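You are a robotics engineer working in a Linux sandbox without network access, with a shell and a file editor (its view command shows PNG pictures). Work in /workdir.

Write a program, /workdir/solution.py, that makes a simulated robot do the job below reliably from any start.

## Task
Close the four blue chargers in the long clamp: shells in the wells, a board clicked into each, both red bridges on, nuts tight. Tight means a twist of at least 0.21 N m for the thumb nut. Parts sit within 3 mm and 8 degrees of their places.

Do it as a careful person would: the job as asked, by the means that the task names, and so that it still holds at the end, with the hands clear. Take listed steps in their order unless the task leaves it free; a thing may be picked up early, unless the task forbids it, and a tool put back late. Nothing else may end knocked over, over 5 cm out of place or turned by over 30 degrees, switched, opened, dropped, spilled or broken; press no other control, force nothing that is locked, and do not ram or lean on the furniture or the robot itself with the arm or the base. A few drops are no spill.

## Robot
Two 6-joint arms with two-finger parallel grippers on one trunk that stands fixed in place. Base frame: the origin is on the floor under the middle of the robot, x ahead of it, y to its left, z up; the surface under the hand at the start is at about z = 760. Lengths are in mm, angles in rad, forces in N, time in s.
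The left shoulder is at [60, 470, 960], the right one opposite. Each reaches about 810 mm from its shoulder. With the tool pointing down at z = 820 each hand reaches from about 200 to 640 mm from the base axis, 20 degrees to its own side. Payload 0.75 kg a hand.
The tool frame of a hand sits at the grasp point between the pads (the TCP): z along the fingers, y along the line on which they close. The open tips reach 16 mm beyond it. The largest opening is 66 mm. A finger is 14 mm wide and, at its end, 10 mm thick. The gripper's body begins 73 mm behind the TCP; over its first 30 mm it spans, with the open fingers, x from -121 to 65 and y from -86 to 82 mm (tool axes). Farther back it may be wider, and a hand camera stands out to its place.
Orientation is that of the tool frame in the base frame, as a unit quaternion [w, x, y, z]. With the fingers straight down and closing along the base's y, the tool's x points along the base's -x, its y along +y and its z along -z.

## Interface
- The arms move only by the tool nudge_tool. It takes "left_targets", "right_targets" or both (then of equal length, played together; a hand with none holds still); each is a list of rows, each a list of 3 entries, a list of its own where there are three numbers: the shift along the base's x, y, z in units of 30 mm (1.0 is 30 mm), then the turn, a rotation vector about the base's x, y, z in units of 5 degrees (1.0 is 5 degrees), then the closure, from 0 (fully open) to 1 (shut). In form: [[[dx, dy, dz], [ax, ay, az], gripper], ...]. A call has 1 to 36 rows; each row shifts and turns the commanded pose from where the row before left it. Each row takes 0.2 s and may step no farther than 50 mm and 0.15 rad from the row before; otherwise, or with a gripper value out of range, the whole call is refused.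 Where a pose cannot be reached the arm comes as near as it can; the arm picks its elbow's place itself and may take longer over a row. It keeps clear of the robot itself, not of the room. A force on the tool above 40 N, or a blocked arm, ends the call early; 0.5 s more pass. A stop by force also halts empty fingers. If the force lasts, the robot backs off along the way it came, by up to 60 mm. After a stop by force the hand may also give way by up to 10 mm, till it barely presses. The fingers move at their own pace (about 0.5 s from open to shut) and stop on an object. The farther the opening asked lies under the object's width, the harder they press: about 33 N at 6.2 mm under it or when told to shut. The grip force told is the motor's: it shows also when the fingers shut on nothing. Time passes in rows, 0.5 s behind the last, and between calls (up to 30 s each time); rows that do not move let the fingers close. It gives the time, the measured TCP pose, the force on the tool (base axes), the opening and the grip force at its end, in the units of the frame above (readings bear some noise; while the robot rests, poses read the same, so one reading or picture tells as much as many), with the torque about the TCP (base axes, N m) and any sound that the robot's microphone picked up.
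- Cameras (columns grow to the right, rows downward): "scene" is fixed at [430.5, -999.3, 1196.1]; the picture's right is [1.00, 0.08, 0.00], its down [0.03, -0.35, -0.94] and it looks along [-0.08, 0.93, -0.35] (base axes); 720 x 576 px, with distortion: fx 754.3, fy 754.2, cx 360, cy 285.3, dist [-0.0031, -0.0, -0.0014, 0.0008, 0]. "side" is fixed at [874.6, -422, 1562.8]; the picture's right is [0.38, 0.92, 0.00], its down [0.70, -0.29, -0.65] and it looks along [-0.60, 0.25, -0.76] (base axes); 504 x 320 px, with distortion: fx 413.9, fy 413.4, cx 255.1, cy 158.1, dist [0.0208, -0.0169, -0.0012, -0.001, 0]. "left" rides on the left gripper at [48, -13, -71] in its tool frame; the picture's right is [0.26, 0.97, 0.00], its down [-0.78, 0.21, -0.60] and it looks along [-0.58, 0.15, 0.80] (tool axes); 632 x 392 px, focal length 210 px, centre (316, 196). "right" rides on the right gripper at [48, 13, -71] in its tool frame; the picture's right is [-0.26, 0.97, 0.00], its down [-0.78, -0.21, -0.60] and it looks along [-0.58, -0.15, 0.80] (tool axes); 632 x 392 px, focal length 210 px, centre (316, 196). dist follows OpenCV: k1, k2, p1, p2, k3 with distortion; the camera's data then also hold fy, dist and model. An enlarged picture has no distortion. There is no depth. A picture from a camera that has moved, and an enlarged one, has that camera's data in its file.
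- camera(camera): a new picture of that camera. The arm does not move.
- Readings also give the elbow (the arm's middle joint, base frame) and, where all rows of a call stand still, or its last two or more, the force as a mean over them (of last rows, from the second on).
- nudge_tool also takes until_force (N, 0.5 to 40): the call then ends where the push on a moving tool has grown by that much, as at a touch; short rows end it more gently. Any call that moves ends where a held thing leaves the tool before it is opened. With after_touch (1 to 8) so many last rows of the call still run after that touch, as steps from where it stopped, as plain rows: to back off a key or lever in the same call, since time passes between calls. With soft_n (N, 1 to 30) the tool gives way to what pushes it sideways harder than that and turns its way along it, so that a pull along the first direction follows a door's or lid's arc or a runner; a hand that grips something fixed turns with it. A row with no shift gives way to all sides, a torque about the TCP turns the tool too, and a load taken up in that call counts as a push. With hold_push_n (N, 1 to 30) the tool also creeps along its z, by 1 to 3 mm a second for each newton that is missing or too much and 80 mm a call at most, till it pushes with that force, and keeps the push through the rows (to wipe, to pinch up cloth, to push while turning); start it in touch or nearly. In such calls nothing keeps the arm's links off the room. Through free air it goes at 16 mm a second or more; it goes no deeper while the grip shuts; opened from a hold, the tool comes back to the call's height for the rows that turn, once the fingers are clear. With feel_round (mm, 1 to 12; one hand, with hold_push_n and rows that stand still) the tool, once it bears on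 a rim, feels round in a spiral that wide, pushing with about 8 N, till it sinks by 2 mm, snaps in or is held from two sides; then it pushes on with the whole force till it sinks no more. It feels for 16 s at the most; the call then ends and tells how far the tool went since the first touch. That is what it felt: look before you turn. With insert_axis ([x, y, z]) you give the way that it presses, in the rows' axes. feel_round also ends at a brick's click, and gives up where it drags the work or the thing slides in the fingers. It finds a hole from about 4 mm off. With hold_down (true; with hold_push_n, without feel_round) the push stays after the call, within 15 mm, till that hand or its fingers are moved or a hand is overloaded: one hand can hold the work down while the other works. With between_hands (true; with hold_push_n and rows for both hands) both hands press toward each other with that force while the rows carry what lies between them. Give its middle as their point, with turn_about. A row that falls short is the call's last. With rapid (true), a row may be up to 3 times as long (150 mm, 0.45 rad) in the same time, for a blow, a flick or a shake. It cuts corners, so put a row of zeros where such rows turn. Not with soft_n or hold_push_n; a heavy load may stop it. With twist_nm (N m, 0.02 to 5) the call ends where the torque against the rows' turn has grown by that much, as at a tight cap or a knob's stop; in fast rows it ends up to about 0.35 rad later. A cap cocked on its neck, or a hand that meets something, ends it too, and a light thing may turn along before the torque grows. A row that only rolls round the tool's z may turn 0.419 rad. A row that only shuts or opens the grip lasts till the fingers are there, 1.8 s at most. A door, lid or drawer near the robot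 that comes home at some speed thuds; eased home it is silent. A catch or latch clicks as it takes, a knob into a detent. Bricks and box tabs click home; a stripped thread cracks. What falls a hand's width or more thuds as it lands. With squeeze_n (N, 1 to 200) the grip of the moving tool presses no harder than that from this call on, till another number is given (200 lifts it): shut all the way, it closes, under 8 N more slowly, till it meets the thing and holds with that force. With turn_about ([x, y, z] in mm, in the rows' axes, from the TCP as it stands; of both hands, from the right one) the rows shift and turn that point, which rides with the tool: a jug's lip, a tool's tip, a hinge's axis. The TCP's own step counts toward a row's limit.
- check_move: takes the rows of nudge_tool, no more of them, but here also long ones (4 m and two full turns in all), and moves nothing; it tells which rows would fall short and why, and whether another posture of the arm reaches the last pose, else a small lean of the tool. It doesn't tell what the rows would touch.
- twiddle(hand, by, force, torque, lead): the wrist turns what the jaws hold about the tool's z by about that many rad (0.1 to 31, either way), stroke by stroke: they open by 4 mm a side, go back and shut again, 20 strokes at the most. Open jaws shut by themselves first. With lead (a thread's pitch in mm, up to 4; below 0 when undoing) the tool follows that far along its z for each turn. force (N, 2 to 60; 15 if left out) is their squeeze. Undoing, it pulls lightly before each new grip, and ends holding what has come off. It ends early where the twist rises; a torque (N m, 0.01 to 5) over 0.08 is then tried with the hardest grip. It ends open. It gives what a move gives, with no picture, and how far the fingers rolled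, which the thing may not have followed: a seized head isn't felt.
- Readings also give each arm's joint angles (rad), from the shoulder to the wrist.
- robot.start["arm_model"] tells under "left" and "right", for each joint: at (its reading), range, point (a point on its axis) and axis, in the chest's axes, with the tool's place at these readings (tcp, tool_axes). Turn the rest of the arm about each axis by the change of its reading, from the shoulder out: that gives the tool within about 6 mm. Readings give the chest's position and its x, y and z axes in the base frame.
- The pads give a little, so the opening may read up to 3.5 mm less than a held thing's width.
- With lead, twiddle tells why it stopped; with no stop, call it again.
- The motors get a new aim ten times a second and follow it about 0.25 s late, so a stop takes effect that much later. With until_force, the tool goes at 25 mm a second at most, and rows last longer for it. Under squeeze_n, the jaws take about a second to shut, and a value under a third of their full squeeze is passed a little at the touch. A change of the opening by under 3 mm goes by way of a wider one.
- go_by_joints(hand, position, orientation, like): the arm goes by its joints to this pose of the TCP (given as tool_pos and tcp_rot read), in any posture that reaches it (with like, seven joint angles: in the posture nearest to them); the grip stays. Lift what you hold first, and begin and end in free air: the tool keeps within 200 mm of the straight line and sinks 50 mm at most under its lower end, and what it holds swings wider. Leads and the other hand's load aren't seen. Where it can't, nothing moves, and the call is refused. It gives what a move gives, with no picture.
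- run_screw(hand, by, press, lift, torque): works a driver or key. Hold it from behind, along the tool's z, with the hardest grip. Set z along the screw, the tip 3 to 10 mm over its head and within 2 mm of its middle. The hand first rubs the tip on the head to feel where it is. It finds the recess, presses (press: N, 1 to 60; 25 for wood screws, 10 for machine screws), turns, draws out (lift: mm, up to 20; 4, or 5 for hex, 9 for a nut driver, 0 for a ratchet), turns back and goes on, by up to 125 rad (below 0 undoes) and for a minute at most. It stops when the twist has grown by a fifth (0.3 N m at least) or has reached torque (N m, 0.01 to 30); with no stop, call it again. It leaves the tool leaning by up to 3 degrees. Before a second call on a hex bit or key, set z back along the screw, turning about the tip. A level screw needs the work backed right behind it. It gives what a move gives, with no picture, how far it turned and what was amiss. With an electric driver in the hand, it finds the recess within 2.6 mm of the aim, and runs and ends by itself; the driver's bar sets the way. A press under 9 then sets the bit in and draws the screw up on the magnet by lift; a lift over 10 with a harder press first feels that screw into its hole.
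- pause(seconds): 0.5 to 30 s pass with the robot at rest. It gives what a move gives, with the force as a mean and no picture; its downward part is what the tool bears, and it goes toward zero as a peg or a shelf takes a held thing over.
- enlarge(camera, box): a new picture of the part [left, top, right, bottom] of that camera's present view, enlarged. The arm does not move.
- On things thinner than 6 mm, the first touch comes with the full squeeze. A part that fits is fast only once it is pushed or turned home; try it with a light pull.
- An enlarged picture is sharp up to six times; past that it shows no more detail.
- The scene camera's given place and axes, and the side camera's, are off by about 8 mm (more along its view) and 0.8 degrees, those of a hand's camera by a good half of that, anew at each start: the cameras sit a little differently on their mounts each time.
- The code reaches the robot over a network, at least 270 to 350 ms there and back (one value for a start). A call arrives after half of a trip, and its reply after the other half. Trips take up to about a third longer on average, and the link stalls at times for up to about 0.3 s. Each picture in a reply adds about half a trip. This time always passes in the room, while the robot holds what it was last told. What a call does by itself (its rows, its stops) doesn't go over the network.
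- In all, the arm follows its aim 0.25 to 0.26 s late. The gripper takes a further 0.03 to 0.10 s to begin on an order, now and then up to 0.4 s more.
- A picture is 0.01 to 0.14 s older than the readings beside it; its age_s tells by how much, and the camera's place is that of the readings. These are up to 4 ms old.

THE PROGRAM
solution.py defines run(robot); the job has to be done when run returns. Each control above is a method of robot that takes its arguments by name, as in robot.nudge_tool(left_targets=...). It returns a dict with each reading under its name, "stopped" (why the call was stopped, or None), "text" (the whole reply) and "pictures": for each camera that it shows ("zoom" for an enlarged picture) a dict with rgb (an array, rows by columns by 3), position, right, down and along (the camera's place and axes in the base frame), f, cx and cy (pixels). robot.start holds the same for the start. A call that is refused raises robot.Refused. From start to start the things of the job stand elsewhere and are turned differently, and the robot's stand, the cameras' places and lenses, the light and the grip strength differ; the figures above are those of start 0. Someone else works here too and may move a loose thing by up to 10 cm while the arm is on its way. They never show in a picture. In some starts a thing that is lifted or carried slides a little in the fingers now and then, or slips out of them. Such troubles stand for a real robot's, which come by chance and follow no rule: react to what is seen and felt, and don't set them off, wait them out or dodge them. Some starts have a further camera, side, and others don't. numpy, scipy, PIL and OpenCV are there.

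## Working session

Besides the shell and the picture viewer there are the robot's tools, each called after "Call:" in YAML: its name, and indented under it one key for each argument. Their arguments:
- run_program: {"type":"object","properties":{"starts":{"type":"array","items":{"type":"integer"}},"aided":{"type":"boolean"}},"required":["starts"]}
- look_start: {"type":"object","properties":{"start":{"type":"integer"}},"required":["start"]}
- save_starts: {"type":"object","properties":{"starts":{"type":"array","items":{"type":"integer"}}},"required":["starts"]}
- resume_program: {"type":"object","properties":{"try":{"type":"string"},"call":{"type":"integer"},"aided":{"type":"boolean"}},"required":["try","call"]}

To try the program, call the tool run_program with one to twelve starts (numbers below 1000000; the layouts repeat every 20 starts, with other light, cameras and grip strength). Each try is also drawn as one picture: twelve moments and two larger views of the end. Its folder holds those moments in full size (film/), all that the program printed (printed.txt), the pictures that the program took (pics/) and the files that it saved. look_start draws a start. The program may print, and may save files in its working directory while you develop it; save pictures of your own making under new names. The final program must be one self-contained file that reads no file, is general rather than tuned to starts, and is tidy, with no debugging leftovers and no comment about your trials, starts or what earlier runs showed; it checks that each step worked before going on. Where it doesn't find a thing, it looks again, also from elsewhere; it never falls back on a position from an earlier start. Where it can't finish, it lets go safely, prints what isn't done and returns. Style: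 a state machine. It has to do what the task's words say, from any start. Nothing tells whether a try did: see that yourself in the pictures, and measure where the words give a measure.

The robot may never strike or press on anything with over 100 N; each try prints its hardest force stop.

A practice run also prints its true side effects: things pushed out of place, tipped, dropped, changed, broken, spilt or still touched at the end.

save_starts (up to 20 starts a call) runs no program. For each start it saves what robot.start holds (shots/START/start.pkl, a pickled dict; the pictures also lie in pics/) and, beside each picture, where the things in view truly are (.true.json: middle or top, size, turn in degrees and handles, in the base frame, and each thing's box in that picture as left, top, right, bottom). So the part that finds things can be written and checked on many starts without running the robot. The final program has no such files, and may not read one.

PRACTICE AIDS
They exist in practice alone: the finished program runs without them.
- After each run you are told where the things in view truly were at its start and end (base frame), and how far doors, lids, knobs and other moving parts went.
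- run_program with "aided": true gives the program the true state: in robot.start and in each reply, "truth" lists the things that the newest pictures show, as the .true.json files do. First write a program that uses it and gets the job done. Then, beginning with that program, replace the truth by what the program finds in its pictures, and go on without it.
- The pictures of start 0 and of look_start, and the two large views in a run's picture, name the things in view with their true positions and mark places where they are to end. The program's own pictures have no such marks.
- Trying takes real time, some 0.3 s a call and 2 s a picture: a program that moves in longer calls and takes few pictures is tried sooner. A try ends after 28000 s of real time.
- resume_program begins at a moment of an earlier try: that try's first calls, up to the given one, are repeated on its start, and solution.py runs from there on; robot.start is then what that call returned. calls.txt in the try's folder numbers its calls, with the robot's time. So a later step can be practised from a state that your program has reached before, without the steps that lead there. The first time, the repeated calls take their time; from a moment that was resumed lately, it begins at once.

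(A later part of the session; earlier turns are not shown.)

Call:
run_program:
  starts: [1166,1160,1162,1164,1165,1167,1168,1169,1170,1173,1177,1178]

```text
start 1166: the program ran to its end; ended at 1495 s after 797 calls; force stops 1, the hardest at 44 N; side effects: none; picture: runs/047_start1166/film.png
truly, at the start (base frame, mm): blue shell middle [532.0, 70.0, 793.0], turned -95.0 degrees; blue shell middle [527.0, 11.0, 793.0], turned -95.0 degrees; blue shell middle [522.0, -49.0, 793.0], turned -95.0 degrees; blue shell middle [517.0, -109.0, 793.0], turned -95.0 degrees; red bridge middle [391.0, 133.0, 767.0], turned 86.0 degrees; red bridge middle [372.0, -27.0, 767.0], turned -87.0 degrees; tested board middle [478.0, 75.0, 791.0], turned -95.0 degrees; tested board middle [473.0, 15.0, 791.0], turned -95.0 degrees; tested board middle [468.0, -45.0, 791.0], turned -95.0 degrees; tested board middle [463.0, -105.0, 791.0], turned -95.0 degrees; thumb nut middle [432.0, -288.0, 768.0], turned -21.0 degrees; thumb nut middle [371.0, -297.0, 768.0], turned -163.0 degrees; grey kit tray middle [497.0, -17.0, 774.0], turned -95.0 degrees; usb test plug middle [603.0, -25.0, 764.0], turned -90.0 degrees
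truly, at the end (base frame, mm): blue shell middle [510.0, -431.0, 792.0], turned -90.0 degrees; blue shell middle [510.0, -358.0, 792.0], turned -89.0 degrees; blue shell middle [511.0, -301.0, 792.0], turned -90.0 degrees; blue shell middle [510.0, -229.0, 792.0], turned -90.0 degrees; red bridge middle [361.0, 134.0, 767.0], turned 88.0 degrees; red bridge middle [511.0, -265.0, 832.0], turned -90.0 degrees; tested board middle [510.0, -431.0, 804.0], turned -90.0 degrees; tested board middle [510.0, -358.0, 804.0], turned -89.0 degrees; tested board middle [511.0, -301.0, 804.0], turned -89.0 degrees; tested board middle [510.0, -229.0, 804.0], turned -90.0 degrees; thumb nut middle [432.0, -288.0, 768.0], turned -21.0 degrees; thumb nut middle [371.0, -297.0, 768.0], turned -163.0 degrees; screw tub middle [590.0, 450.0, 888.0], turned -90.0 degrees; grey kit tray middle [466.0, 33.0, 774.0], turned -70.0 degrees
truly, parts that move: tester power button slides from 0 (shut) to 3 (open) mm: -0 at the start, -0 to -0 on the way, -0 at the end; test button slides from 0 (shut) to 3 (open) mm: -0 at the start, -0 to -0 on the way, -0 at the end
Trouble: the shell stopped 13 mm over its seat.
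Trouble: the shell stopped 19 mm over its seat.
Trouble: the tray is not where it was.
Trouble: the shell stopped 23 mm over its seat.
Trouble: the tray is not where it was.
Trouble: there is no place to put the shell down.
Trouble: the left arm was stopped: stopped in row 31 (left hand): the force on the tool passed its limit at 44 N (the readings are from after the stop); the commanded pose is now the measured one.
Trouble: the shell stopped 6 mm over its seat.
Trouble: the shell stopped 16 mm over its seat.
Trouble: the shell stopped 14 mm over its seat.
Trouble: the board stopped 14 mm over its seat.
Trouble: the board stopped 16 mm over its seat.
Trouble: the board stopped 33 mm over its seat.
Trouble: no bridge was found within reach.
Trouble: no bridge was found within reach.
Trouble: no bridge was found within reach.
Not done: 1 x bridge.
Not done: 2 x nut.

start 1160: the program ran to its end; ended at 2682 s after 1546 calls; force stops 0; side effects: none; picture: runs/047_start1160/film.png
truly, at the start (base frame, mm): blue shell middle [457.0, 19.0, 793.0], turned -87.0 degrees; blue shell middle [460.0, -41.0, 793.0], turned -87.0 degrees; blue shell middle [463.0, -101.0, 793.0], turned -87.0 degrees; blue shell middle [466.0, -160.0, 793.0], turned -87.0 degrees; red bridge middle [536.0, -129.0, 767.0], turned -73.0 degrees; red bridge middle [313.0, 7.0, 767.0], turned 101.0 degrees; tested board middle [403.0, 17.0, 791.0], turned -87.0 degrees; tested board middle [406.0, -43.0, 791.0], turned -87.0 degrees; tested board middle [409.0, -103.0, 791.0], turned -87.0 degrees; tested board middle [412.0, -163.0, 791.0], turned -87.0 degrees; thumb nut middle [383.0, -379.0, 768.0], turned -62.0 degrees; thumb nut middle [390.0, -282.0, 768.0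], turned 133.0 degrees; grey kit tray middle [434.0, -72.0, 774.0], turned -87.0 degrees; test button middle [594.0, 22.0, 787.0], slid to -0.0 (shut 0.0, open 3.0); tester power button middle [594.0, -25.0, 787.0], slid to -0.0 (shut 0.0, open 3.0); usb test plug middle [553.0, -75.0, 764.0], turned -90.0 degrees
truly, at the end (base frame, mm): blue shell middle [460.0, -481.0, 792.0], turned -89.0 degrees; blue shell middle [461.0, -408.0, 792.0], turned -90.0 degrees; blue shell middle [460.0, -353.0, 792.0], turned -89.0 degrees; blue shell middle [461.0, -278.0, 792.0], turned -91.0 degrees; red bridge middle [460.0, -445.0, 831.0], turned -93.0 degrees; red bridge middle [461.0, -315.0, 831.0], turned 89.0 degrees; tested board middle [460.0, -481.0, 804.0], turned -89.0 degrees; tested board middle [461.0, -408.0, 804.0], turned -90.0 degrees; tested board middle [460.0, -353.0, 804.0], turned -90.0 degrees; tested board middle [461.0, -278.0, 804.0], turned -90.0 degrees; thumb nut middle [460.0, -315.0, 847.0], turned 76.0 degrees; thumb nut middle [460.0, -445.0, 847.0], turned -99.0 degrees; screw tub middle [540.0, 400.0, 888.0], turned -90.0 degrees; rubber stamp middle [540.0, 550.0, 889.0], turned -90.0 degrees; sponge middle [680.0, 400.0, 866.0]; ink pad middle [604.0, 560.0, 857.0], turned -90.0 degrees
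truly, parts that move: test button slides from 0 (shut) to 3 (open) mm: -0 at the start, -0 to -0 on the way, -0 at the end; tester power button slides from 0 (shut) to 3 (open) mm: -0 at the start, -0 to -0 on the way, -0 at the end
A board popped under the load; the nut was slackened and the board pressed home again.
A board popped under the load; the nut was slackened and the board pressed home again.
A board popped under the load; the nut was slackened and the board pressed home again.
A board popped under the load; the nut was slackened and the board pressed home again.
A board popped under the load; the nut was slackened and the board pressed home again.
A board popped under the load; the nut was slackened and the board pressed home again.
A board popped under the load; the nut was slackened and the board pressed home again.
A board popped under the load; the nut was slackened and the board pressed home again.
A board popped under the load; the nut was slackened and the board pressed home again.
A board popped under the load; the nut was slackened and the board pressed home again.
A board popped under the load; the nut was slackened and the board pressed home again.
A board popped under the load; the nut was slackened and the board pressed home again.
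Done: the four chargers are closed in the clamp and both nuts are tight.

start 1162: the program ran to its end; ended at 2286 s after 1306 calls; force stops 0; side effects: none; picture: runs/047_start1162/film.png
truly, at the start (base frame, mm): blue shell middle [487.0, 192.0, 793.0], turned -96.0 degrees; blue shell middle [480.0, 133.0, 793.0], turned -96.0 degrees; blue shell middle [474.0, 73.0, 793.0], turned -96.0 degrees; blue shell middle [468.0, 13.0, 793.0], turned -96.0 degrees; red bridge middle [324.0, 134.0, 767.0], turned -116.0 degrees; red bridge middle [337.0, -71.0, 767.0], turned 100.0 degrees; tested board middle [433.0, 198.0, 791.0], turned -96.0 degrees; tested board middle [427.0, 138.0, 791.0], turned -96.0 degrees; tested board middle [420.0, 79.0, 791.0], turned -96.0 degrees; tested board middle [414.0, 19.0, 791.0], turned -96.0 degrees; thumb nut middle [377.0, -202.0, 768.0], turned -53.0 degrees; thumb nut middle [511.0, -71.0, 768.0], turned 13.0 degrees; grey kit tray middle [450.0, 106.0, 774.0], turned -96.0 degrees; test button middle [594.0, 172.0, 787.0], slid to -0.0 (shut 0.0, open 3.0); tester power button middle [594.0, 125.0, 787.0], slid to -0.0 (shut 0.0, open 3.0); usb test plug middle [553.0, 75.0, 764.0], turned -90.0 degrees
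truly, at the end (base frame, mm): blue shell middle [461.0, -129.0, 792.0], turned -91.0 degrees; blue shell middle [460.0, -333.0, 792.0], turned -90.0 degrees; blue shell middle [460.0, -259.0, 792.0], turned -91.0 degrees; blue shell middle [460.0, -200.0, 792.0], turned -90.0 degrees; red bridge middle [461.0, -295.0, 831.0], turned -90.0 degrees; red bridge middle [461.0, -165.0, 831.0], turned 90.0 degrees; tested board middle [460.0, -333.0, 804.0], turned -90.0 degrees; tested board middle [460.0, -259.0, 804.0], turned -91.0 degrees; tested board middle [460.0, -200.0, 804.0], turned -90.0 degrees; tested board middle [461.0, -129.0, 804.0], turned -91.0 degrees; thumb nut middle [460.0, -165.0, 847.0], turned 167.0 degrees; thumb nut middle [460.0, -295.0, 847.0], turned -123.0 degrees; screw tub middle [540.0, 550.0, 888.0], turned -90.0 degrees; grey kit tray middle [453.0, 105.0, 774.0], turned -95.0 degrees; test button middle [594.0, 172.0, 787.0], slid to -0.0 (shut 0.0, open 3.0)
truly, parts that move: test button slides from 0 (shut) to 3 (open) mm: -0 at the start, -0 to -0 on the way, -0 at the end; tester power button slides from 0 (shut) to 3 (open) mm: -0 at the start, -0 to -0 on the way, -0 at the end
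Trouble: the shell stopped 15 mm over its seat.
Trouble: the fingers sank too far down the shell.
Trouble: the board stopped 14 mm over its seat.
A board popped under the load; the nut was slackened and the board pressed home again.
A board popped under the load; the nut was slackened and the board pressed home again.
A board popped under the load; the nut was slackened and the board pressed home again.
Trouble: the fingers sank too far down the nut.
Trouble: the fingers sank too far down the nut.
Done: the four chargers are closed in the clamp and both nuts are tight.

start 1164: the program ran to its end; ended at 1951 s after 1090 calls; force stops 0; side effects: none; picture: runs/047_start1164/film.png
truly, at the start (base frame, mm): blue shell middle [472.0, 130.0, 793.0], turned -90.0 degrees; blue shell middle [472.0, 70.0, 793.0], turned -90.0 degrees; blue shell middle [472.0, 10.0, 793.0], turned -90.0 degrees; blue shell middle [472.0, -50.0, 793.0], turned -90.0 degrees; red bridge middle [317.0, 66.0, 767.0], turned -81.0 degrees; red bridge middle [349.0, -181.0, 767.0], turned -98.0 degrees; tested board middle [418.0, 130.0, 791.0], turned -90.0 degrees; tested board middle [418.0, 70.0, 791.0], turned -90.0 degrees; tested board middle [418.0, 10.0, 791.0], turned -90.0 degrees; tested board middle [418.0, -50.0, 791.0], turned -90.0 degrees; thumb nut middle [563.0, -124.0, 768.0], turned -166.0 degrees; thumb nut middle [375.0, -412.0, 768.0], turned 173.0 degrees; grey kit tray middle [445.0, 40.0, 774.0], turned -90.0 degrees; usb test plug middle [553.0, 25.0, 764.0], turned -90.0 degrees; test button middle [594.0, 122.0, 787.0], slid to -0.0 (shut 0.0, open 3.0); tester power button middle [594.0, 75.0, 787.0], slid to -0.0 (shut 0.0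, open 3.0)
truly, at the end (base frame, mm): blue shell middle [460.0, -382.0, 792.0], turned -90.0 degrees; blue shell middle [460.0, -309.0, 792.0], turned -90.0 degrees; blue shell middle [460.0, -253.0, 792.0], turned -89.0 degrees; blue shell middle [461.0, -178.0, 792.0], turned -90.0 degrees; red bridge middle [460.0, -346.0, 831.0], turned -90.0 degrees; red bridge middle [461.0, -215.0, 831.0], turned -91.0 degrees; tested board middle [460.0, -382.0, 804.0], turned -89.0 degrees; tested board middle [460.0, -309.0, 804.0], turned -89.0 degrees; tested board middle [460.0, -253.0, 804.0], turned -91.0 degrees; tested board middle [461.0, -178.0, 804.0], turned -91.0 degrees; thumb nut middle [460.0, -345.0, 847.0], turned 121.0 degrees; thumb nut middle [460.0, -215.0, 847.0], turned 17.0 degrees; grey kit tray middle [445.0, 39.0, 774.0], turned -91.0 degrees
truly, parts that move: test button slides from 0 (shut) to 3 (open) mm: -0 at the start, -0 to -0 on the way, -0 at the end; tester power button slides from 0 (shut) to 3 (open) mm: -0 at the start, -0 to -0 on the way, -0 at the end
Trouble: the board stopped 14 mm over its seat.
A board popped under the load; the nut was slackened and the board pressed home again.
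A board popped under the load; the nut was slackened and the board pressed home again.
Trouble: the fingers sank too far down the nut.
Done: the four chargers are closed in the clamp and both nuts are tight.

start 1165: the program ran to its end; ended at 1992 s after 1113 calls; force stops 0; side effects: none; picture: runs/047_start1165/film.png
truly, at the start (base frame, mm): blue shell middle [434.0, 226.0, 793.0], turned -87.0 degrees; blue shell middle [436.0, 166.0, 793.0], turned -87.0 degrees; blue shell middle [439.0, 106.0, 793.0], turned -87.0 degrees; blue shell middle [442.0, 46.0, 793.0], turned -87.0 degrees; red bridge middle [287.0, 108.0, 767.0], turned -130.0 degrees; red bridge middle [284.0, -188.0, 767.0], turned -166.0 degrees; tested board middle [380.0, 223.0, 791.0], turned -87.0 degrees; tested board middle [383.0, 163.0, 791.0], turned -87.0 degrees; tested board middle [385.0, 103.0, 791.0], turned -87.0 degrees; tested board middle [388.0, 43.0, 791.0], turned -87.0 degrees; thumb nut middle [316.0, -101.0, 768.0], turned -7.0 degrees; thumb nut middle [256.0, -260.0, 768.0], turned -99.0 degrees; grey kit tray middle [411.0, 134.0, 774.0], turned -87.0 degrees; test button middle [544.0, 172.0, 787.0], slid to -0.0 (shut 0.0, open 3.0); tester power button middle [544.0, 125.0, 787.0], slid to -0.0 (shut 0.0, open 3.0); charger tester middle [595.0, 200.0, 810.0], turned -90.0 degrees
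truly, at the end (base frame, mm): blue shell middle [410.0, -332.0, 792.0], turned -90.0 degrees; blue shell middle [411.0, -260.0, 792.0], turned -90.0 degrees; blue shell middle [410.0, -202.0, 792.0], turned -90.0 degrees; blue shell middle [410.0, -129.0, 792.0], turned -90.0 degrees; red bridge middle [411.0, -295.0, 831.0], turned -91.0 degrees; red bridge middle [411.0, -165.0, 831.0], turned -90.0 degrees; tested board middle [410.0, -332.0, 804.0], turned -89.0 degrees; tested board middle [411.0, -260.0, 804.0], turned -91.0 degrees; tested board middle [410.0, -202.0, 804.0], turned -92.0 degrees; tested board middle [410.0, -129.0, 804.0], turned -88.0 degrees; thumb nut middle [410.0, -165.0, 847.0], turned -161.0 degrees; thumb nut middle [410.0, -295.0, 847.0], turned 98.0 degrees; grey kit tray middle [411.0, 136.0, 774.0], turned -87.0 degrees; test button middle [544.0, 172.0, 787.0], slid to -0.0 (shut 0.0, open 3.0); tester power button middle [544.0, 125.0, 787.0], slid to -0.0 (shut 0.0, open 3.0); charger tester middle [595.0, 200.0, 810.0], turned -90.0 degrees
truly, parts that move: test button slides from 0 (shut) to 3 (open) mm: -0 at the start, -0 to -0 on the way, -0 at the end; tester power button slides from 0 (shut) to 3 (open) mm: -0 at the start, -0 to -0 on the way, -0 at the end
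Trouble: the fingers sank too far down the shell.
Trouble: the fingers sank too far down the shell.
Trouble: the shell stopped 15 mm over its seat.
Trouble: the board stopped 34 mm over its seat.
Trouble: the board stopped 15 mm over its seat.
Trouble: the board stopped 36 mm over its seat.
A board popped under the load; the nut was slackened and the board pressed home again.
Done: the four chargers are closed in the clamp and both nuts are tight.

start 1167: the program ran to its end; ended at 1374 s after 932 calls; force stops 0; side effects: none; picture: runs/047_start1167/film.png
truly, at the start (base frame, mm): blue shell middle [472.0, 230.0, 793.0], turned -90.0 degrees; blue shell middle [472.0, 170.0, 793.0], turned -90.0 degrees; blue shell middle [472.0, 110.0, 793.0], turned -90.0 degrees; blue shell middle [472.0, 50.0, 793.0], turned -90.0 degrees; red bridge middle [355.0, 53.0, 767.0], turned -97.0 degrees; red bridge middle [351.0, -133.0, 767.0], turned -83.0 degrees; tested board middle [418.0, 230.0, 791.0], turned -90.0 degrees; tested board middle [418.0, 170.0, 791.0], turned -90.0 degrees; tested board middle [418.0, 110.0, 791.0], turned -90.0 degrees; tested board middle [418.0, 50.0, 791.0], turned -90.0 degrees; thumb nut middle [534.0, -51.0, 768.0], turned 81.0 degrees; thumb nut middle [390.0, -236.0, 768.0], turned -94.0 degrees; grey kit tray middle [445.0, 140.0, 774.0], turned -90.0 degrees; usb test plug middle [553.0, 125.0, 764.0], turned -90.0 degrees; fitted charger board middle [617.0, 36.0, 770.0], turned -105.0 degrees; charger middle [628.0, 33.0, 770.0], turned -105.0 degrees
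truly, at the end (base frame, mm): blue shell middle [474.0, 53.0, 793.0], turned -88.0 degrees; blue shell middle [461.0, -280.0, 792.0], turned -90.0 degrees; blue shell middle [461.0, -209.0, 792.0], turned -90.0 degrees; blue shell middle [461.0, -150.0, 792.0], turned -90.0 degrees; red bridge middle [355.0, 53.0, 767.0], turned -97.0 degrees; red bridge middle [351.0, -133.0, 767.0], turned -83.0 degrees; tested board middle [416.0, 230.0, 791.0], turned -88.0 degrees; tested board middle [417.0, 170.0, 791.0], turned -89.0 degrees; tested board middle [418.0, 110.0, 791.0], turned -88.0 degrees; tested board middle [419.0, 50.0, 791.0], turned -88.0 degrees; thumb nut middle [534.0, -51.0, 768.0], turned 81.0 degrees; thumb nut middle [390.0, -236.0, 768.0], turned -94.0 degrees; grey kit tray middle [444.0, 141.0, 774.0], turned -89.0 degrees; test button middle [594.0, 222.0, 787.0], slid to -0.0 (shut 0.0, open 3.0)
truly, parts that move: test button slides from 0 (shut) to 3 (open) mm: -0 at the start, -0 to -0 on the way, -0 at the end; tester power button slides from 0 (shut) to 3 (open) mm: -0 at the start, -0 to -0 on the way, -0 at the end
Trouble: the shell stopped 7 mm over its seat.
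Trouble: the fingers sank too far down the shell.
Trouble: the shell stopped 21 mm over its seat.
Trouble: the shell stopped 22 mm over its seat.
Trouble: the shell stopped 22 mm over its seat.
Trouble: the shell stopped 21 mm over its seat.
Trouble: the shell stopped 20 mm over its seat.
Trouble: the shell stopped 23 mm over its seat.
Trouble: the shell stopped 21 mm over its seat.
Trouble: the shell stopped 22 mm over its seat.
Trouble: the shell stopped 22 mm over its seat.
Trouble: the shell stopped 21 mm over its seat.
Trouble: the shell stopped 22 mm over its seat.
Trouble: the shell stopped 20 mm over its seat.
Trouble: the shell stopped 19 mm over its seat.
Trouble: the shell stopped 23 mm over its seat.
Trouble: the shell stopped 22 mm over its seat.
Trouble: the shell stopped 20 mm over its seat.
Trouble: the shell stopped 22 mm over its seat.
Trouble: the shell stopped 21 mm over its seat.
Trouble: the shell stopped 23 mm over its seat.
Trouble: the shell stopped 21 mm over its seat.
Trouble: the shell stopped 19 mm over its seat.
Trouble: the shell stopped 24 mm over its seat.
Trouble: the shell stopped 22 mm over its seat.
Trouble: the shell stopped 21 mm over its seat.
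Trouble: the shell stopped 21 mm over its seat.
Trouble: the shell stopped 21 mm over its seat.
Trouble: the shell stopped 22 mm over its seat.
Trouble: the shell stopped 21 mm over its seat.
Trouble: the shell stopped 18 mm over its seat.
Trouble: the shell stopped 23 mm over its seat.
Trouble: the shell stopped 22 mm over its seat.
Trouble: the shell stopped 20 mm over its seat.
Trouble: the shell stopped 21 mm over its seat.
Trouble: the shell stopped 21 mm over its seat.
Trouble: the shell stopped 22 mm over its seat.
Trouble: the shell stopped 21 mm over its seat.
Trouble: the shell stopped 18 mm over its seat.
Trouble: the shell stopped 23 mm over its seat.
Trouble: the shell stopped 20 mm over its seat.
Trouble: the shell stopped 22 mm over its seat.
Trouble: the shell stopped 21 mm over its seat.
Not done: 1 x shell.
Not done: 4 x board.
Not done: 2 x bridge.
Not done: 2 x nut.

start 1168: the program ran to its end; ended at 1666 s after 906 calls; force stops 0; side effects: none; picture: runs/047_start1168/film.png
truly, at the start (base frame, mm): blue shell middle [365.0, 71.0, 793.0], turned -102.0 degrees; blue shell middle [352.0, 13.0, 793.0], turned -102.0 degrees; blue shell middle [340.0, -46.0, 793.0], turned -102.0 degrees; blue shell middle [328.0, -105.0, 793.0], turned -102.0 degrees; red bridge middle [365.0, 189.0, 767.0], turned -24.0 degrees; red bridge middle [501.0, -126.0, 767.0], turned 83.0 degrees; tested board middle [312.0, 82.0, 791.0], turned -102.0 degrees; tested board middle [300.0, 24.0, 791.0], turned -102.0 degrees; tested board middle [287.0, -35.0, 791.0], turned -102.0 degrees; tested board middle [275.0, -94.0, 791.0], turned -102.0 degrees; thumb nut middle [293.0, -226.0, 768.0], turned 105.0 degrees; thumb nut middle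 [322.0, -391.0, 768.0], turned 15.0 degrees; grey kit tray middle [320.0, -11.0, 774.0], turned -102.0 degrees; usb test plug middle [503.0, 25.0, 764.0], turned -90.0 degrees; tester power button middle [544.0, 75.0, 787.0], slid to -0.0 (shut 0.0, open 3.0); test button middle [544.0, 122.0, 787.0], slid to -0.0 (shut 0.0, open 3.0)
truly, at the end (base frame, mm): blue shell middle [410.0, -382.0, 792.0], turned -90.0 degrees; blue shell middle [411.0, -310.0, 792.0], turned -91.0 degrees; blue shell middle [410.0, -251.0, 792.0], turned -91.0 degrees; blue shell middle [411.0, -179.0, 792.0], turned -90.0 degrees; red bridge middle [411.0, -345.0, 831.0], turned -91.0 degrees; red bridge middle [411.0, -215.0, 831.0], turned 90.0 degrees; tested board middle [410.0, -382.0, 804.0], turned -87.0 degrees; tested board middle [411.0, -310.0, 804.0], turned -91.0 degrees; tested board middle [410.0, -251.0, 804.0], turned -90.0 degrees; tested board middle [411.0, -179.0, 804.0], turned -90.0 degrees; thumb nut middle [410.0, -215.0, 847.0], turned -52.0 degrees; thumb nut middle [410.0, -345.0, 847.0], turned -157.0 degrees; screw tub middle [490.0, 500.0, 888.0], turned -90.0 degrees; test button middle [544.0, 122.0, 787.0], slid to -0.0 (shut 0.0, open 3.0); grey kit tray middle [320.0, -11.0, 774.0], turned -102.0 degrees
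truly, parts that move: tester power button slides from 0 (shut) to 3 (open) mm: -0 at the start, -0 to -0 on the way, -0 at the end; test button slides from 0 (shut) to 3 (open) mm: -0 at the start, -0 to -0 on the way, -0 at the end
A board popped under the load; the nut was slackened and the board pressed home again.
A board popped under the load; the nut was slackened and the board pressed home again.
A board popped under the load; the nut was slackened and the board pressed home again.
Done: the four chargers are closed in the clamp and both nuts are tight.

start 1169: the program ran to its end; ended at 1555 s after 861 calls; force stops 0; side effects: none; picture: runs/047_start1169/film.png
truly, at the start (base frame, mm): blue shell middle [477.0, 245.0, 793.0], turned -90.0 degrees; blue shell middle [477.0, 185.0, 793.0], turned -90.0 degrees; blue shell middle [477.0, 125.0, 793.0], turned -90.0 degrees; blue shell middle [478.0, 65.0, 793.0], turned -90.0 degrees; red bridge middle [445.0, 350.0, 767.0], turned -29.0 degrees; red bridge middle [337.0, 266.0, 767.0], turned -124.0 degrees; tested board middle [423.0, 245.0, 791.0], turned -89.0 degrees; tested board middle [423.0, 185.0, 791.0], turned -89.0 degrees; tested board middle [424.0, 125.0, 791.0], turned -89.0 degrees; tested board middle [424.0, 65.0, 791.0], turned -89.0 degrees; thumb nut middle [297.0, -64.0, 768.0], turned -81.0 degrees; thumb nut middle [377.0, -208.0, 768.0], turned -40.0 degrees; grey kit tray middle [450.0, 155.0, 774.0], turned -90.0 degrees; fitted charger board middle [641.0, -66.0, 770.0], turned -50.0 degrees; fitted charger board middle [617.0, 36.0, 770.0], turned -105.0 degrees; charger middle [650.0, -58.0, 770.0], turned -50.0 degrees
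truly, at the end (base frame, mm): blue shell middle [460.0, -80.0, 792.0], turned -91.0 degrees; blue shell middle [461.0, -280.0, 792.0], turned -91.0 degrees; blue shell middle [460.0, -209.0, 792.0], turned -90.0 degrees; blue shell middle [460.0, -151.0, 792.0], turned -90.0 degrees; red bridge middle [445.0, 350.0, 767.0], turned -29.0 degrees; red bridge middle [460.0, -114.0, 832.0], turned -90.0 degrees; tested board middle [461.0, -280.0, 804.0], turned -90.0 degrees; tested board middle [460.0, -209.0, 804.0], turned -90.0 degrees; tested board middle [460.0, -151.0, 804.0], turned -91.0 degrees; tested board middle [460.0, -80.0, 804.0], turned -89.0 degrees; thumb nut middle [297.0, -64.0, 768.0], turned -81.0 degrees; thumb nut middle [377.0, -208.0, 768.0], turned -40.0 degrees; grey kit tray middle [451.0, 152.0, 774.0], turned -92.0 degrees; usb test plug middle [553.0, 125.0, 764.0], turned -90.0 degrees; tester power button middle [594.0, 175.0, 787.0], slid to -0.0 (shut 0.0, open 3.0); test button middle [594.0, 222.0, 787.0], slid to -0.0 (shut 0.0, open 3.0)
truly, parts that move: test button slides from 0 (shut) to 3 (open) mm: -0 at the start, -0 to -0 on the way, -0 at the end; tester power button slides from 0 (shut) to 3 (open) mm: -0 at the start, -0 to -0 on the way, -0 at the end
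Trouble: the shell stopped 8 mm over its seat.
Trouble: the board stopped 14 mm over its seat.
Trouble: the board stopped 15 mm over its seat.
Trouble: the board stopped 15 mm over its seat.
Trouble: the fingers met something over the bridge.
Trouble: the bridge is not where it was.
Trouble: no bridge was found within reach.
Trouble: no bridge was found within reach.
Trouble: no bridge was found within reach.
Not done: 1 x bridge.
Not done: 2 x nut.

start 1170: the program ran to its end; ended at 2136 s after 1214 calls; force stops 0; side effects: none; picture: runs/047_start1170/film.png
truly, at the start (base frame, mm): blue shell middle [415.0, 142.0, 793.0], turned -94.0 degrees; blue shell middle [410.0, 82.0, 793.0], turned -94.0 degrees; blue shell middle [406.0, 22.0, 793.0], turned -94.0 degrees; blue shell middle [402.0, -38.0, 793.0], turned -94.0 degrees; red bridge middle [273.0, 130.0, 767.0], turned -74.0 degrees; red bridge middle [296.0, -165.0, 767.0], turned 130.0 degrees; tested board middle [361.0, 145.0, 791.0], turned -94.0 degrees; tested board middle [357.0, 85.0, 791.0], turned -94.0 degrees; tested board middle [352.0, 26.0, 791.0], turned -94.0 degrees; tested board middle [348.0, -34.0, 791.0], turned -94.0 degrees; thumb nut middle [288.0, -384.0, 768.0], turned 153.0 degrees; thumb nut middle [504.0, -207.0, 768.0], turned -32.0 degrees; grey kit tray middle [381.0, 54.0, 774.0], turned -94.0 degrees; usb test plug middle [503.0, 25.0, 764.0], turned -90.0 degrees; fitted charger board middle [567.0, -64.0, 770.0], turned -105.0 degrees; charger middle [578.0, -67.0, 770.0], turned -105.0 degrees
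truly, at the end (base frame, mm): blue shell middle [411.0, -382.0, 792.0], turned -90.0 degrees; blue shell middle [411.0, -309.0, 792.0], turned -90.0 degrees; blue shell middle [410.0, -251.0, 792.0], turned -91.0 degrees; blue shell middle [411.0, -178.0, 792.0], turned -91.0 degrees; red bridge middle [410.0, -345.0, 831.0], turned -91.0 degrees; red bridge middle [411.0, -215.0, 831.0], turned 89.0 degrees; tested board middle [411.0, -383.0, 804.0], turned -91.0 degrees; tested board middle [411.0, -309.0, 804.0], turned -91.0 degrees; tested board middle [410.0, -251.0, 804.0], turned -93.0 degrees; tested board middle [411.0, -178.0, 804.0], turned -90.0 degrees; thumb nut middle [410.0, -345.0, 847.0], turned -10.0 degrees; thumb nut middle [410.0, -215.0, 847.0], turned -143.0 degrees; grey kit tray middle [382.0, 54.0, 774.0], turned -94.0 degrees; test button middle [544.0, 122.0, 787.0], slid to -0.0 (shut 0.0, open 3.0)
truly, parts that move: tester power button slides from 0 (shut) to 3 (open) mm: -0 at the start, -0 to -0 on the way, -0 at the end; test button slides from 0 (shut) to 3 (open) mm: -0 at the start, -0 to -0 on the way, -0 at the end
Trouble: the nut is not where it was.
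A board popped under the load; the nut was slackened and the board pressed home again.
A board popped under the load; the nut was slackened and the board pressed home again.
A board popped under the load; the nut was slackened and the board pressed home again.
A board popped under the load; the nut was slackened and the board pressed home again.
A board popped under the load; the nut was slackened and the board pressed home again.
Done: the four chargers are closed in the clamp and both nuts are tight.

start 1173: the program ran to its end; ended at 2184 s after 1269 calls; force stops 0; side effects: none; picture: runs/047_start1173/film.png
truly, at the start (base frame, mm): blue shell middle [401.0, 96.0, 793.0], turned -90.0 degrees; blue shell middle [401.0, 36.0, 793.0], turned -90.0 degrees; blue shell middle [401.0, -24.0, 793.0], turned -90.0 degrees; blue shell middle [401.0, -84.0, 793.0], turned -90.0 degrees; red bridge middle [270.0, 141.0, 767.0], turned 62.0 degrees; red bridge middle [271.0, -31.0, 767.0], turned 67.0 degrees; tested board middle [347.0, 96.0, 791.0], turned -90.0 degrees; tested board middle [347.0, 36.0, 791.0], turned -90.0 degrees; tested board middle [347.0, -24.0, 791.0], turned -90.0 degrees; tested board middle [347.0, -84.0, 791.0], turned -90.0 degrees; thumb nut middle [471.0, -99.0, 768.0], turned -150.0 degrees; thumb nut middle [332.0, -245.0, 768.0], turned -43.0 degrees; grey kit tray middle [374.0, 6.0, 774.0], turned -90.0 degrees; usb test plug middle [503.0, 25.0, 764.0], turned -90.0 degrees; tester power button middle [544.0, 75.0, 787.0], slid to -0.0 (shut 0.0, open 3.0); test button middle [544.0, 122.0, 787.0], slid to -0.0 (shut 0.0, open 3.0)
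truly, at the end (base frame, mm): blue shell middle [410.0, -381.0, 792.0], turned -89.0 degrees; blue shell middle [411.0, -308.0, 792.0], turned -90.0 degrees; blue shell middle [410.0, -251.0, 792.0], turned -91.0 degrees; blue shell middle [410.0, -177.0, 792.0], turned -91.0 degrees; red bridge middle [411.0, -345.0, 831.0], turned 89.0 degrees; red bridge middle [411.0, -214.0, 831.0], turned -90.0 degrees; tested board middle [410.0, -381.0, 804.0], turned -85.0 degrees; tested board middle [411.0, -308.0, 804.0], turned -90.0 degrees; tested board middle [410.0, -251.0, 804.0], turned -89.0 degrees; tested board middle [410.0, -177.0, 804.0], turned -88.0 degrees; thumb nut middle [410.0, -215.0, 847.0], turned 59.0 degrees; thumb nut middle [410.0, -345.0, 847.0], turned 90.0 degrees; test button middle [544.0, 122.0, 787.0], slid to -0.0 (shut 0.0, open 3.0); grey kit tray middle [373.0, 7.0, 774.0], turned -90.0 degrees
truly, parts that move: tester power button slides from 0 (shut) to 3 (open) mm: -0 at the start, -0 to -0 on the way, -0 at the end; test button slides from 0 (shut) to 3 (open) mm: -0 at the start, -0 to -0 on the way, -0 at the end
Trouble: the board stopped 34 mm over its seat.
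A board popped under the load; the nut was slackened and the board pressed home again.
A board popped under the load; the nut was slackened and the board pressed home again.
A board popped under the load; the nut was slackened and the board pressed home again.
A board popped under the load; the nut was slackened and the board pressed home again.
A board popped under the load; the nut was slackened and the board pressed home again.
A board popped under the load; the nut was slackened and the board pressed home again.
A board popped under the load; the nut was slackened and the board pressed home again.
Done: the four chargers are closed in the clamp and both nuts are tight.

start 1177: the program ran to its end; ended at 1754 s after 989 calls; force stops 0; side effects: none; picture: runs/047_start1177/film.png
truly, at the start (base frame, mm): blue shell middle [415.0, 196.0, 793.0], turned -90.0 degrees; blue shell middle [415.0, 136.0, 793.0], turned -90.0 degrees; blue shell middle [414.0, 76.0, 793.0], turned -90.0 degrees; blue shell middle [414.0, 16.0, 793.0], turned -90.0 degrees; red bridge middle [292.0, -168.0, 767.0], turned -164.0 degrees; red bridge middle [276.0, 12.0, 767.0], turned -69.0 degrees; tested board middle [361.0, 196.0, 791.0], turned -90.0 degrees; tested board middle [361.0, 136.0, 791.0], turned -90.0 degrees; tested board middle [360.0, 76.0, 791.0], turned -90.0 degrees; tested board middle [360.0, 16.0, 791.0], turned -90.0 degrees; thumb nut middle [474.0, -91.0, 768.0], turned 4.0 degrees; thumb nut middle [308.0, -262.0, 768.0], turned 119.0 degrees; grey kit tray middle [388.0, 106.0, 774.0], turned -90.0 degrees; test button middle [544.0, 172.0, 787.0], slid to -0.0 (shut 0.0, open 3.0); tester power button middle [544.0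, 125.0, 787.0], slid to -0.0 (shut 0.0, open 3.0); usb test plug middle [503.0, 75.0, 764.0], turned -90.0 degrees
truly, at the end (base frame, mm): blue shell middle [410.0, -332.0, 792.0], turned -91.0 degrees; blue shell middle [410.0, -259.0, 792.0], turned -90.0 degrees; blue shell middle [409.0, -201.0, 792.0], turned -90.0 degrees; blue shell middle [410.0, -131.0, 792.0], turned -90.0 degrees; red bridge middle [411.0, -295.0, 831.0], turned -90.0 degrees; red bridge middle [410.0, -166.0, 831.0], turned -90.0 degrees; tested board middle [410.0, -332.0, 804.0], turned -92.0 degrees; tested board middle [410.0, -259.0, 804.0], turned -92.0 degrees; tested board middle [409.0, -201.0, 804.0], turned -90.0 degrees; tested board middle [410.0, -131.0, 804.0], turned -90.0 degrees; thumb nut middle [410.0, -295.0, 847.0], turned -141.0 degrees; thumb nut middle [410.0, -165.0, 847.0], turned -11.0 degrees; grey kit tray middle [388.0, 104.0, 774.0], turned -90.0 degrees; test button middle [544.0, 172.0, 787.0], slid to -0.0 (shut 0.0, open 3.0); tester power button middle [544.0, 125.0, 787.0], slid to -0.0 (shut 0.0, open 3.0); charger tester middle [595.0, 200.0, 810.0], turned -90.0 degrees
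truly, parts that move: test button slides from 0 (shut) to 3 (open) mm: -0 at the start, -0 to -0 on the way, -0 at the end; tester power button slides from 0 (shut) to 3 (open) mm: -0 at the start, -0 to -0 on the way, -0 at the end
Trouble: the shell stopped 16 mm over its seat.
Trouble: the shell stopped 17 mm over its seat.
Trouble: the shell stopped 10 mm over its seat.
Trouble: the shell stopped 18 mm over its seat.
Trouble: the board stopped 33 mm over its seat.
Done: the four chargers are closed in the clamp and both nuts are tight.

start 1178: the program ran to its end; ended at 1560 s after 875 calls; force stops 0; side effects: none; picture: runs/047_start1178/film.png
truly, at the start (base frame, mm): blue shell middle [417.0, 150.0, 793.0], turned -87.0 degrees; blue shell middle [420.0, 91.0, 793.0], turned -87.0 degrees; blue shell middle [423.0, 31.0, 793.0], turned -87.0 degrees; blue shell middle [426.0, -29.0, 793.0], turned -87.0 degrees; red bridge middle [272.0, 100.0, 767.0], turned 116.0 degrees; red bridge middle [258.0, -128.0, 767.0], turned -111.0 degrees; tested board middle [363.0, 148.0, 791.0], turned -87.0 degrees; tested board middle [366.0, 88.0, 791.0], turned -87.0 degrees; tested board middle [369.0, 28.0, 791.0], turned -87.0 degrees; tested board middle [372.0, -32.0, 791.0], turned -87.0 degrees; thumb nut middle [320.0, -158.0, 768.0], turned 15.0 degrees; thumb nut middle [260.0, -329.0, 768.0], turned -71.0 degrees; grey kit tray middle [394.0, 59.0, 774.0], turned -87.0 degrees; test button middle [544.0, 122.0, 787.0], slid to -0.0 (shut 0.0, open 3.0); tester power button middle [544.0, 75.0, 787.0], slid to -0.0 (shut 0.0, open 3.0); usb test plug middle [503.0, 25.0, 764.0], turned -90.0 degrees
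truly, at the end (base frame, mm): blue shell middle [410.0, -382.0, 792.0], turned -90.0 degrees; blue shell middle [410.0, -307.0, 792.0], turned -90.0 degrees; blue shell middle [410.0, -251.0, 792.0], turned -91.0 degrees; blue shell middle [410.0, -181.0, 792.0], turned -91.0 degrees; red bridge middle [411.0, -345.0, 831.0], turned 90.0 degrees; red bridge middle [411.0, -215.0, 831.0], turned 89.0 degrees; tested board middle [410.0, -382.0, 804.0], turned -91.0 degrees; tested board middle [410.0, -307.0, 804.0], turned -91.0 degrees; tested board middle [410.0, -251.0, 804.0], turned -90.0 degrees; tested board middle [411.0, -181.0, 804.0], turned -91.0 degrees; thumb nut middle [410.0, -345.0, 847.0], turned -145.0 degrees; thumb nut middle [410.0, -215.0, 847.0], turned 129.0 degrees; grey kit tray middle [396.0, 60.0, 774.0], turned -86.0 degrees; test button middle [544.0, 122.0, 787.0], slid to -0.0 (shut 0.0, open 3.0)
truly, parts that move: test button slides from 0 (shut) to 3 (open) mm: -0 at the start, -0 to -0 on the way, -0 at the end; tester power button slides from 0 (shut) to 3 (open) mm: -0 at the start, -0 to -0 on the way, -0 at the end
Trouble: the board stopped 34 mm over its seat.
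Done: the four chargers are closed in the clamp and both nuts are tight.
```

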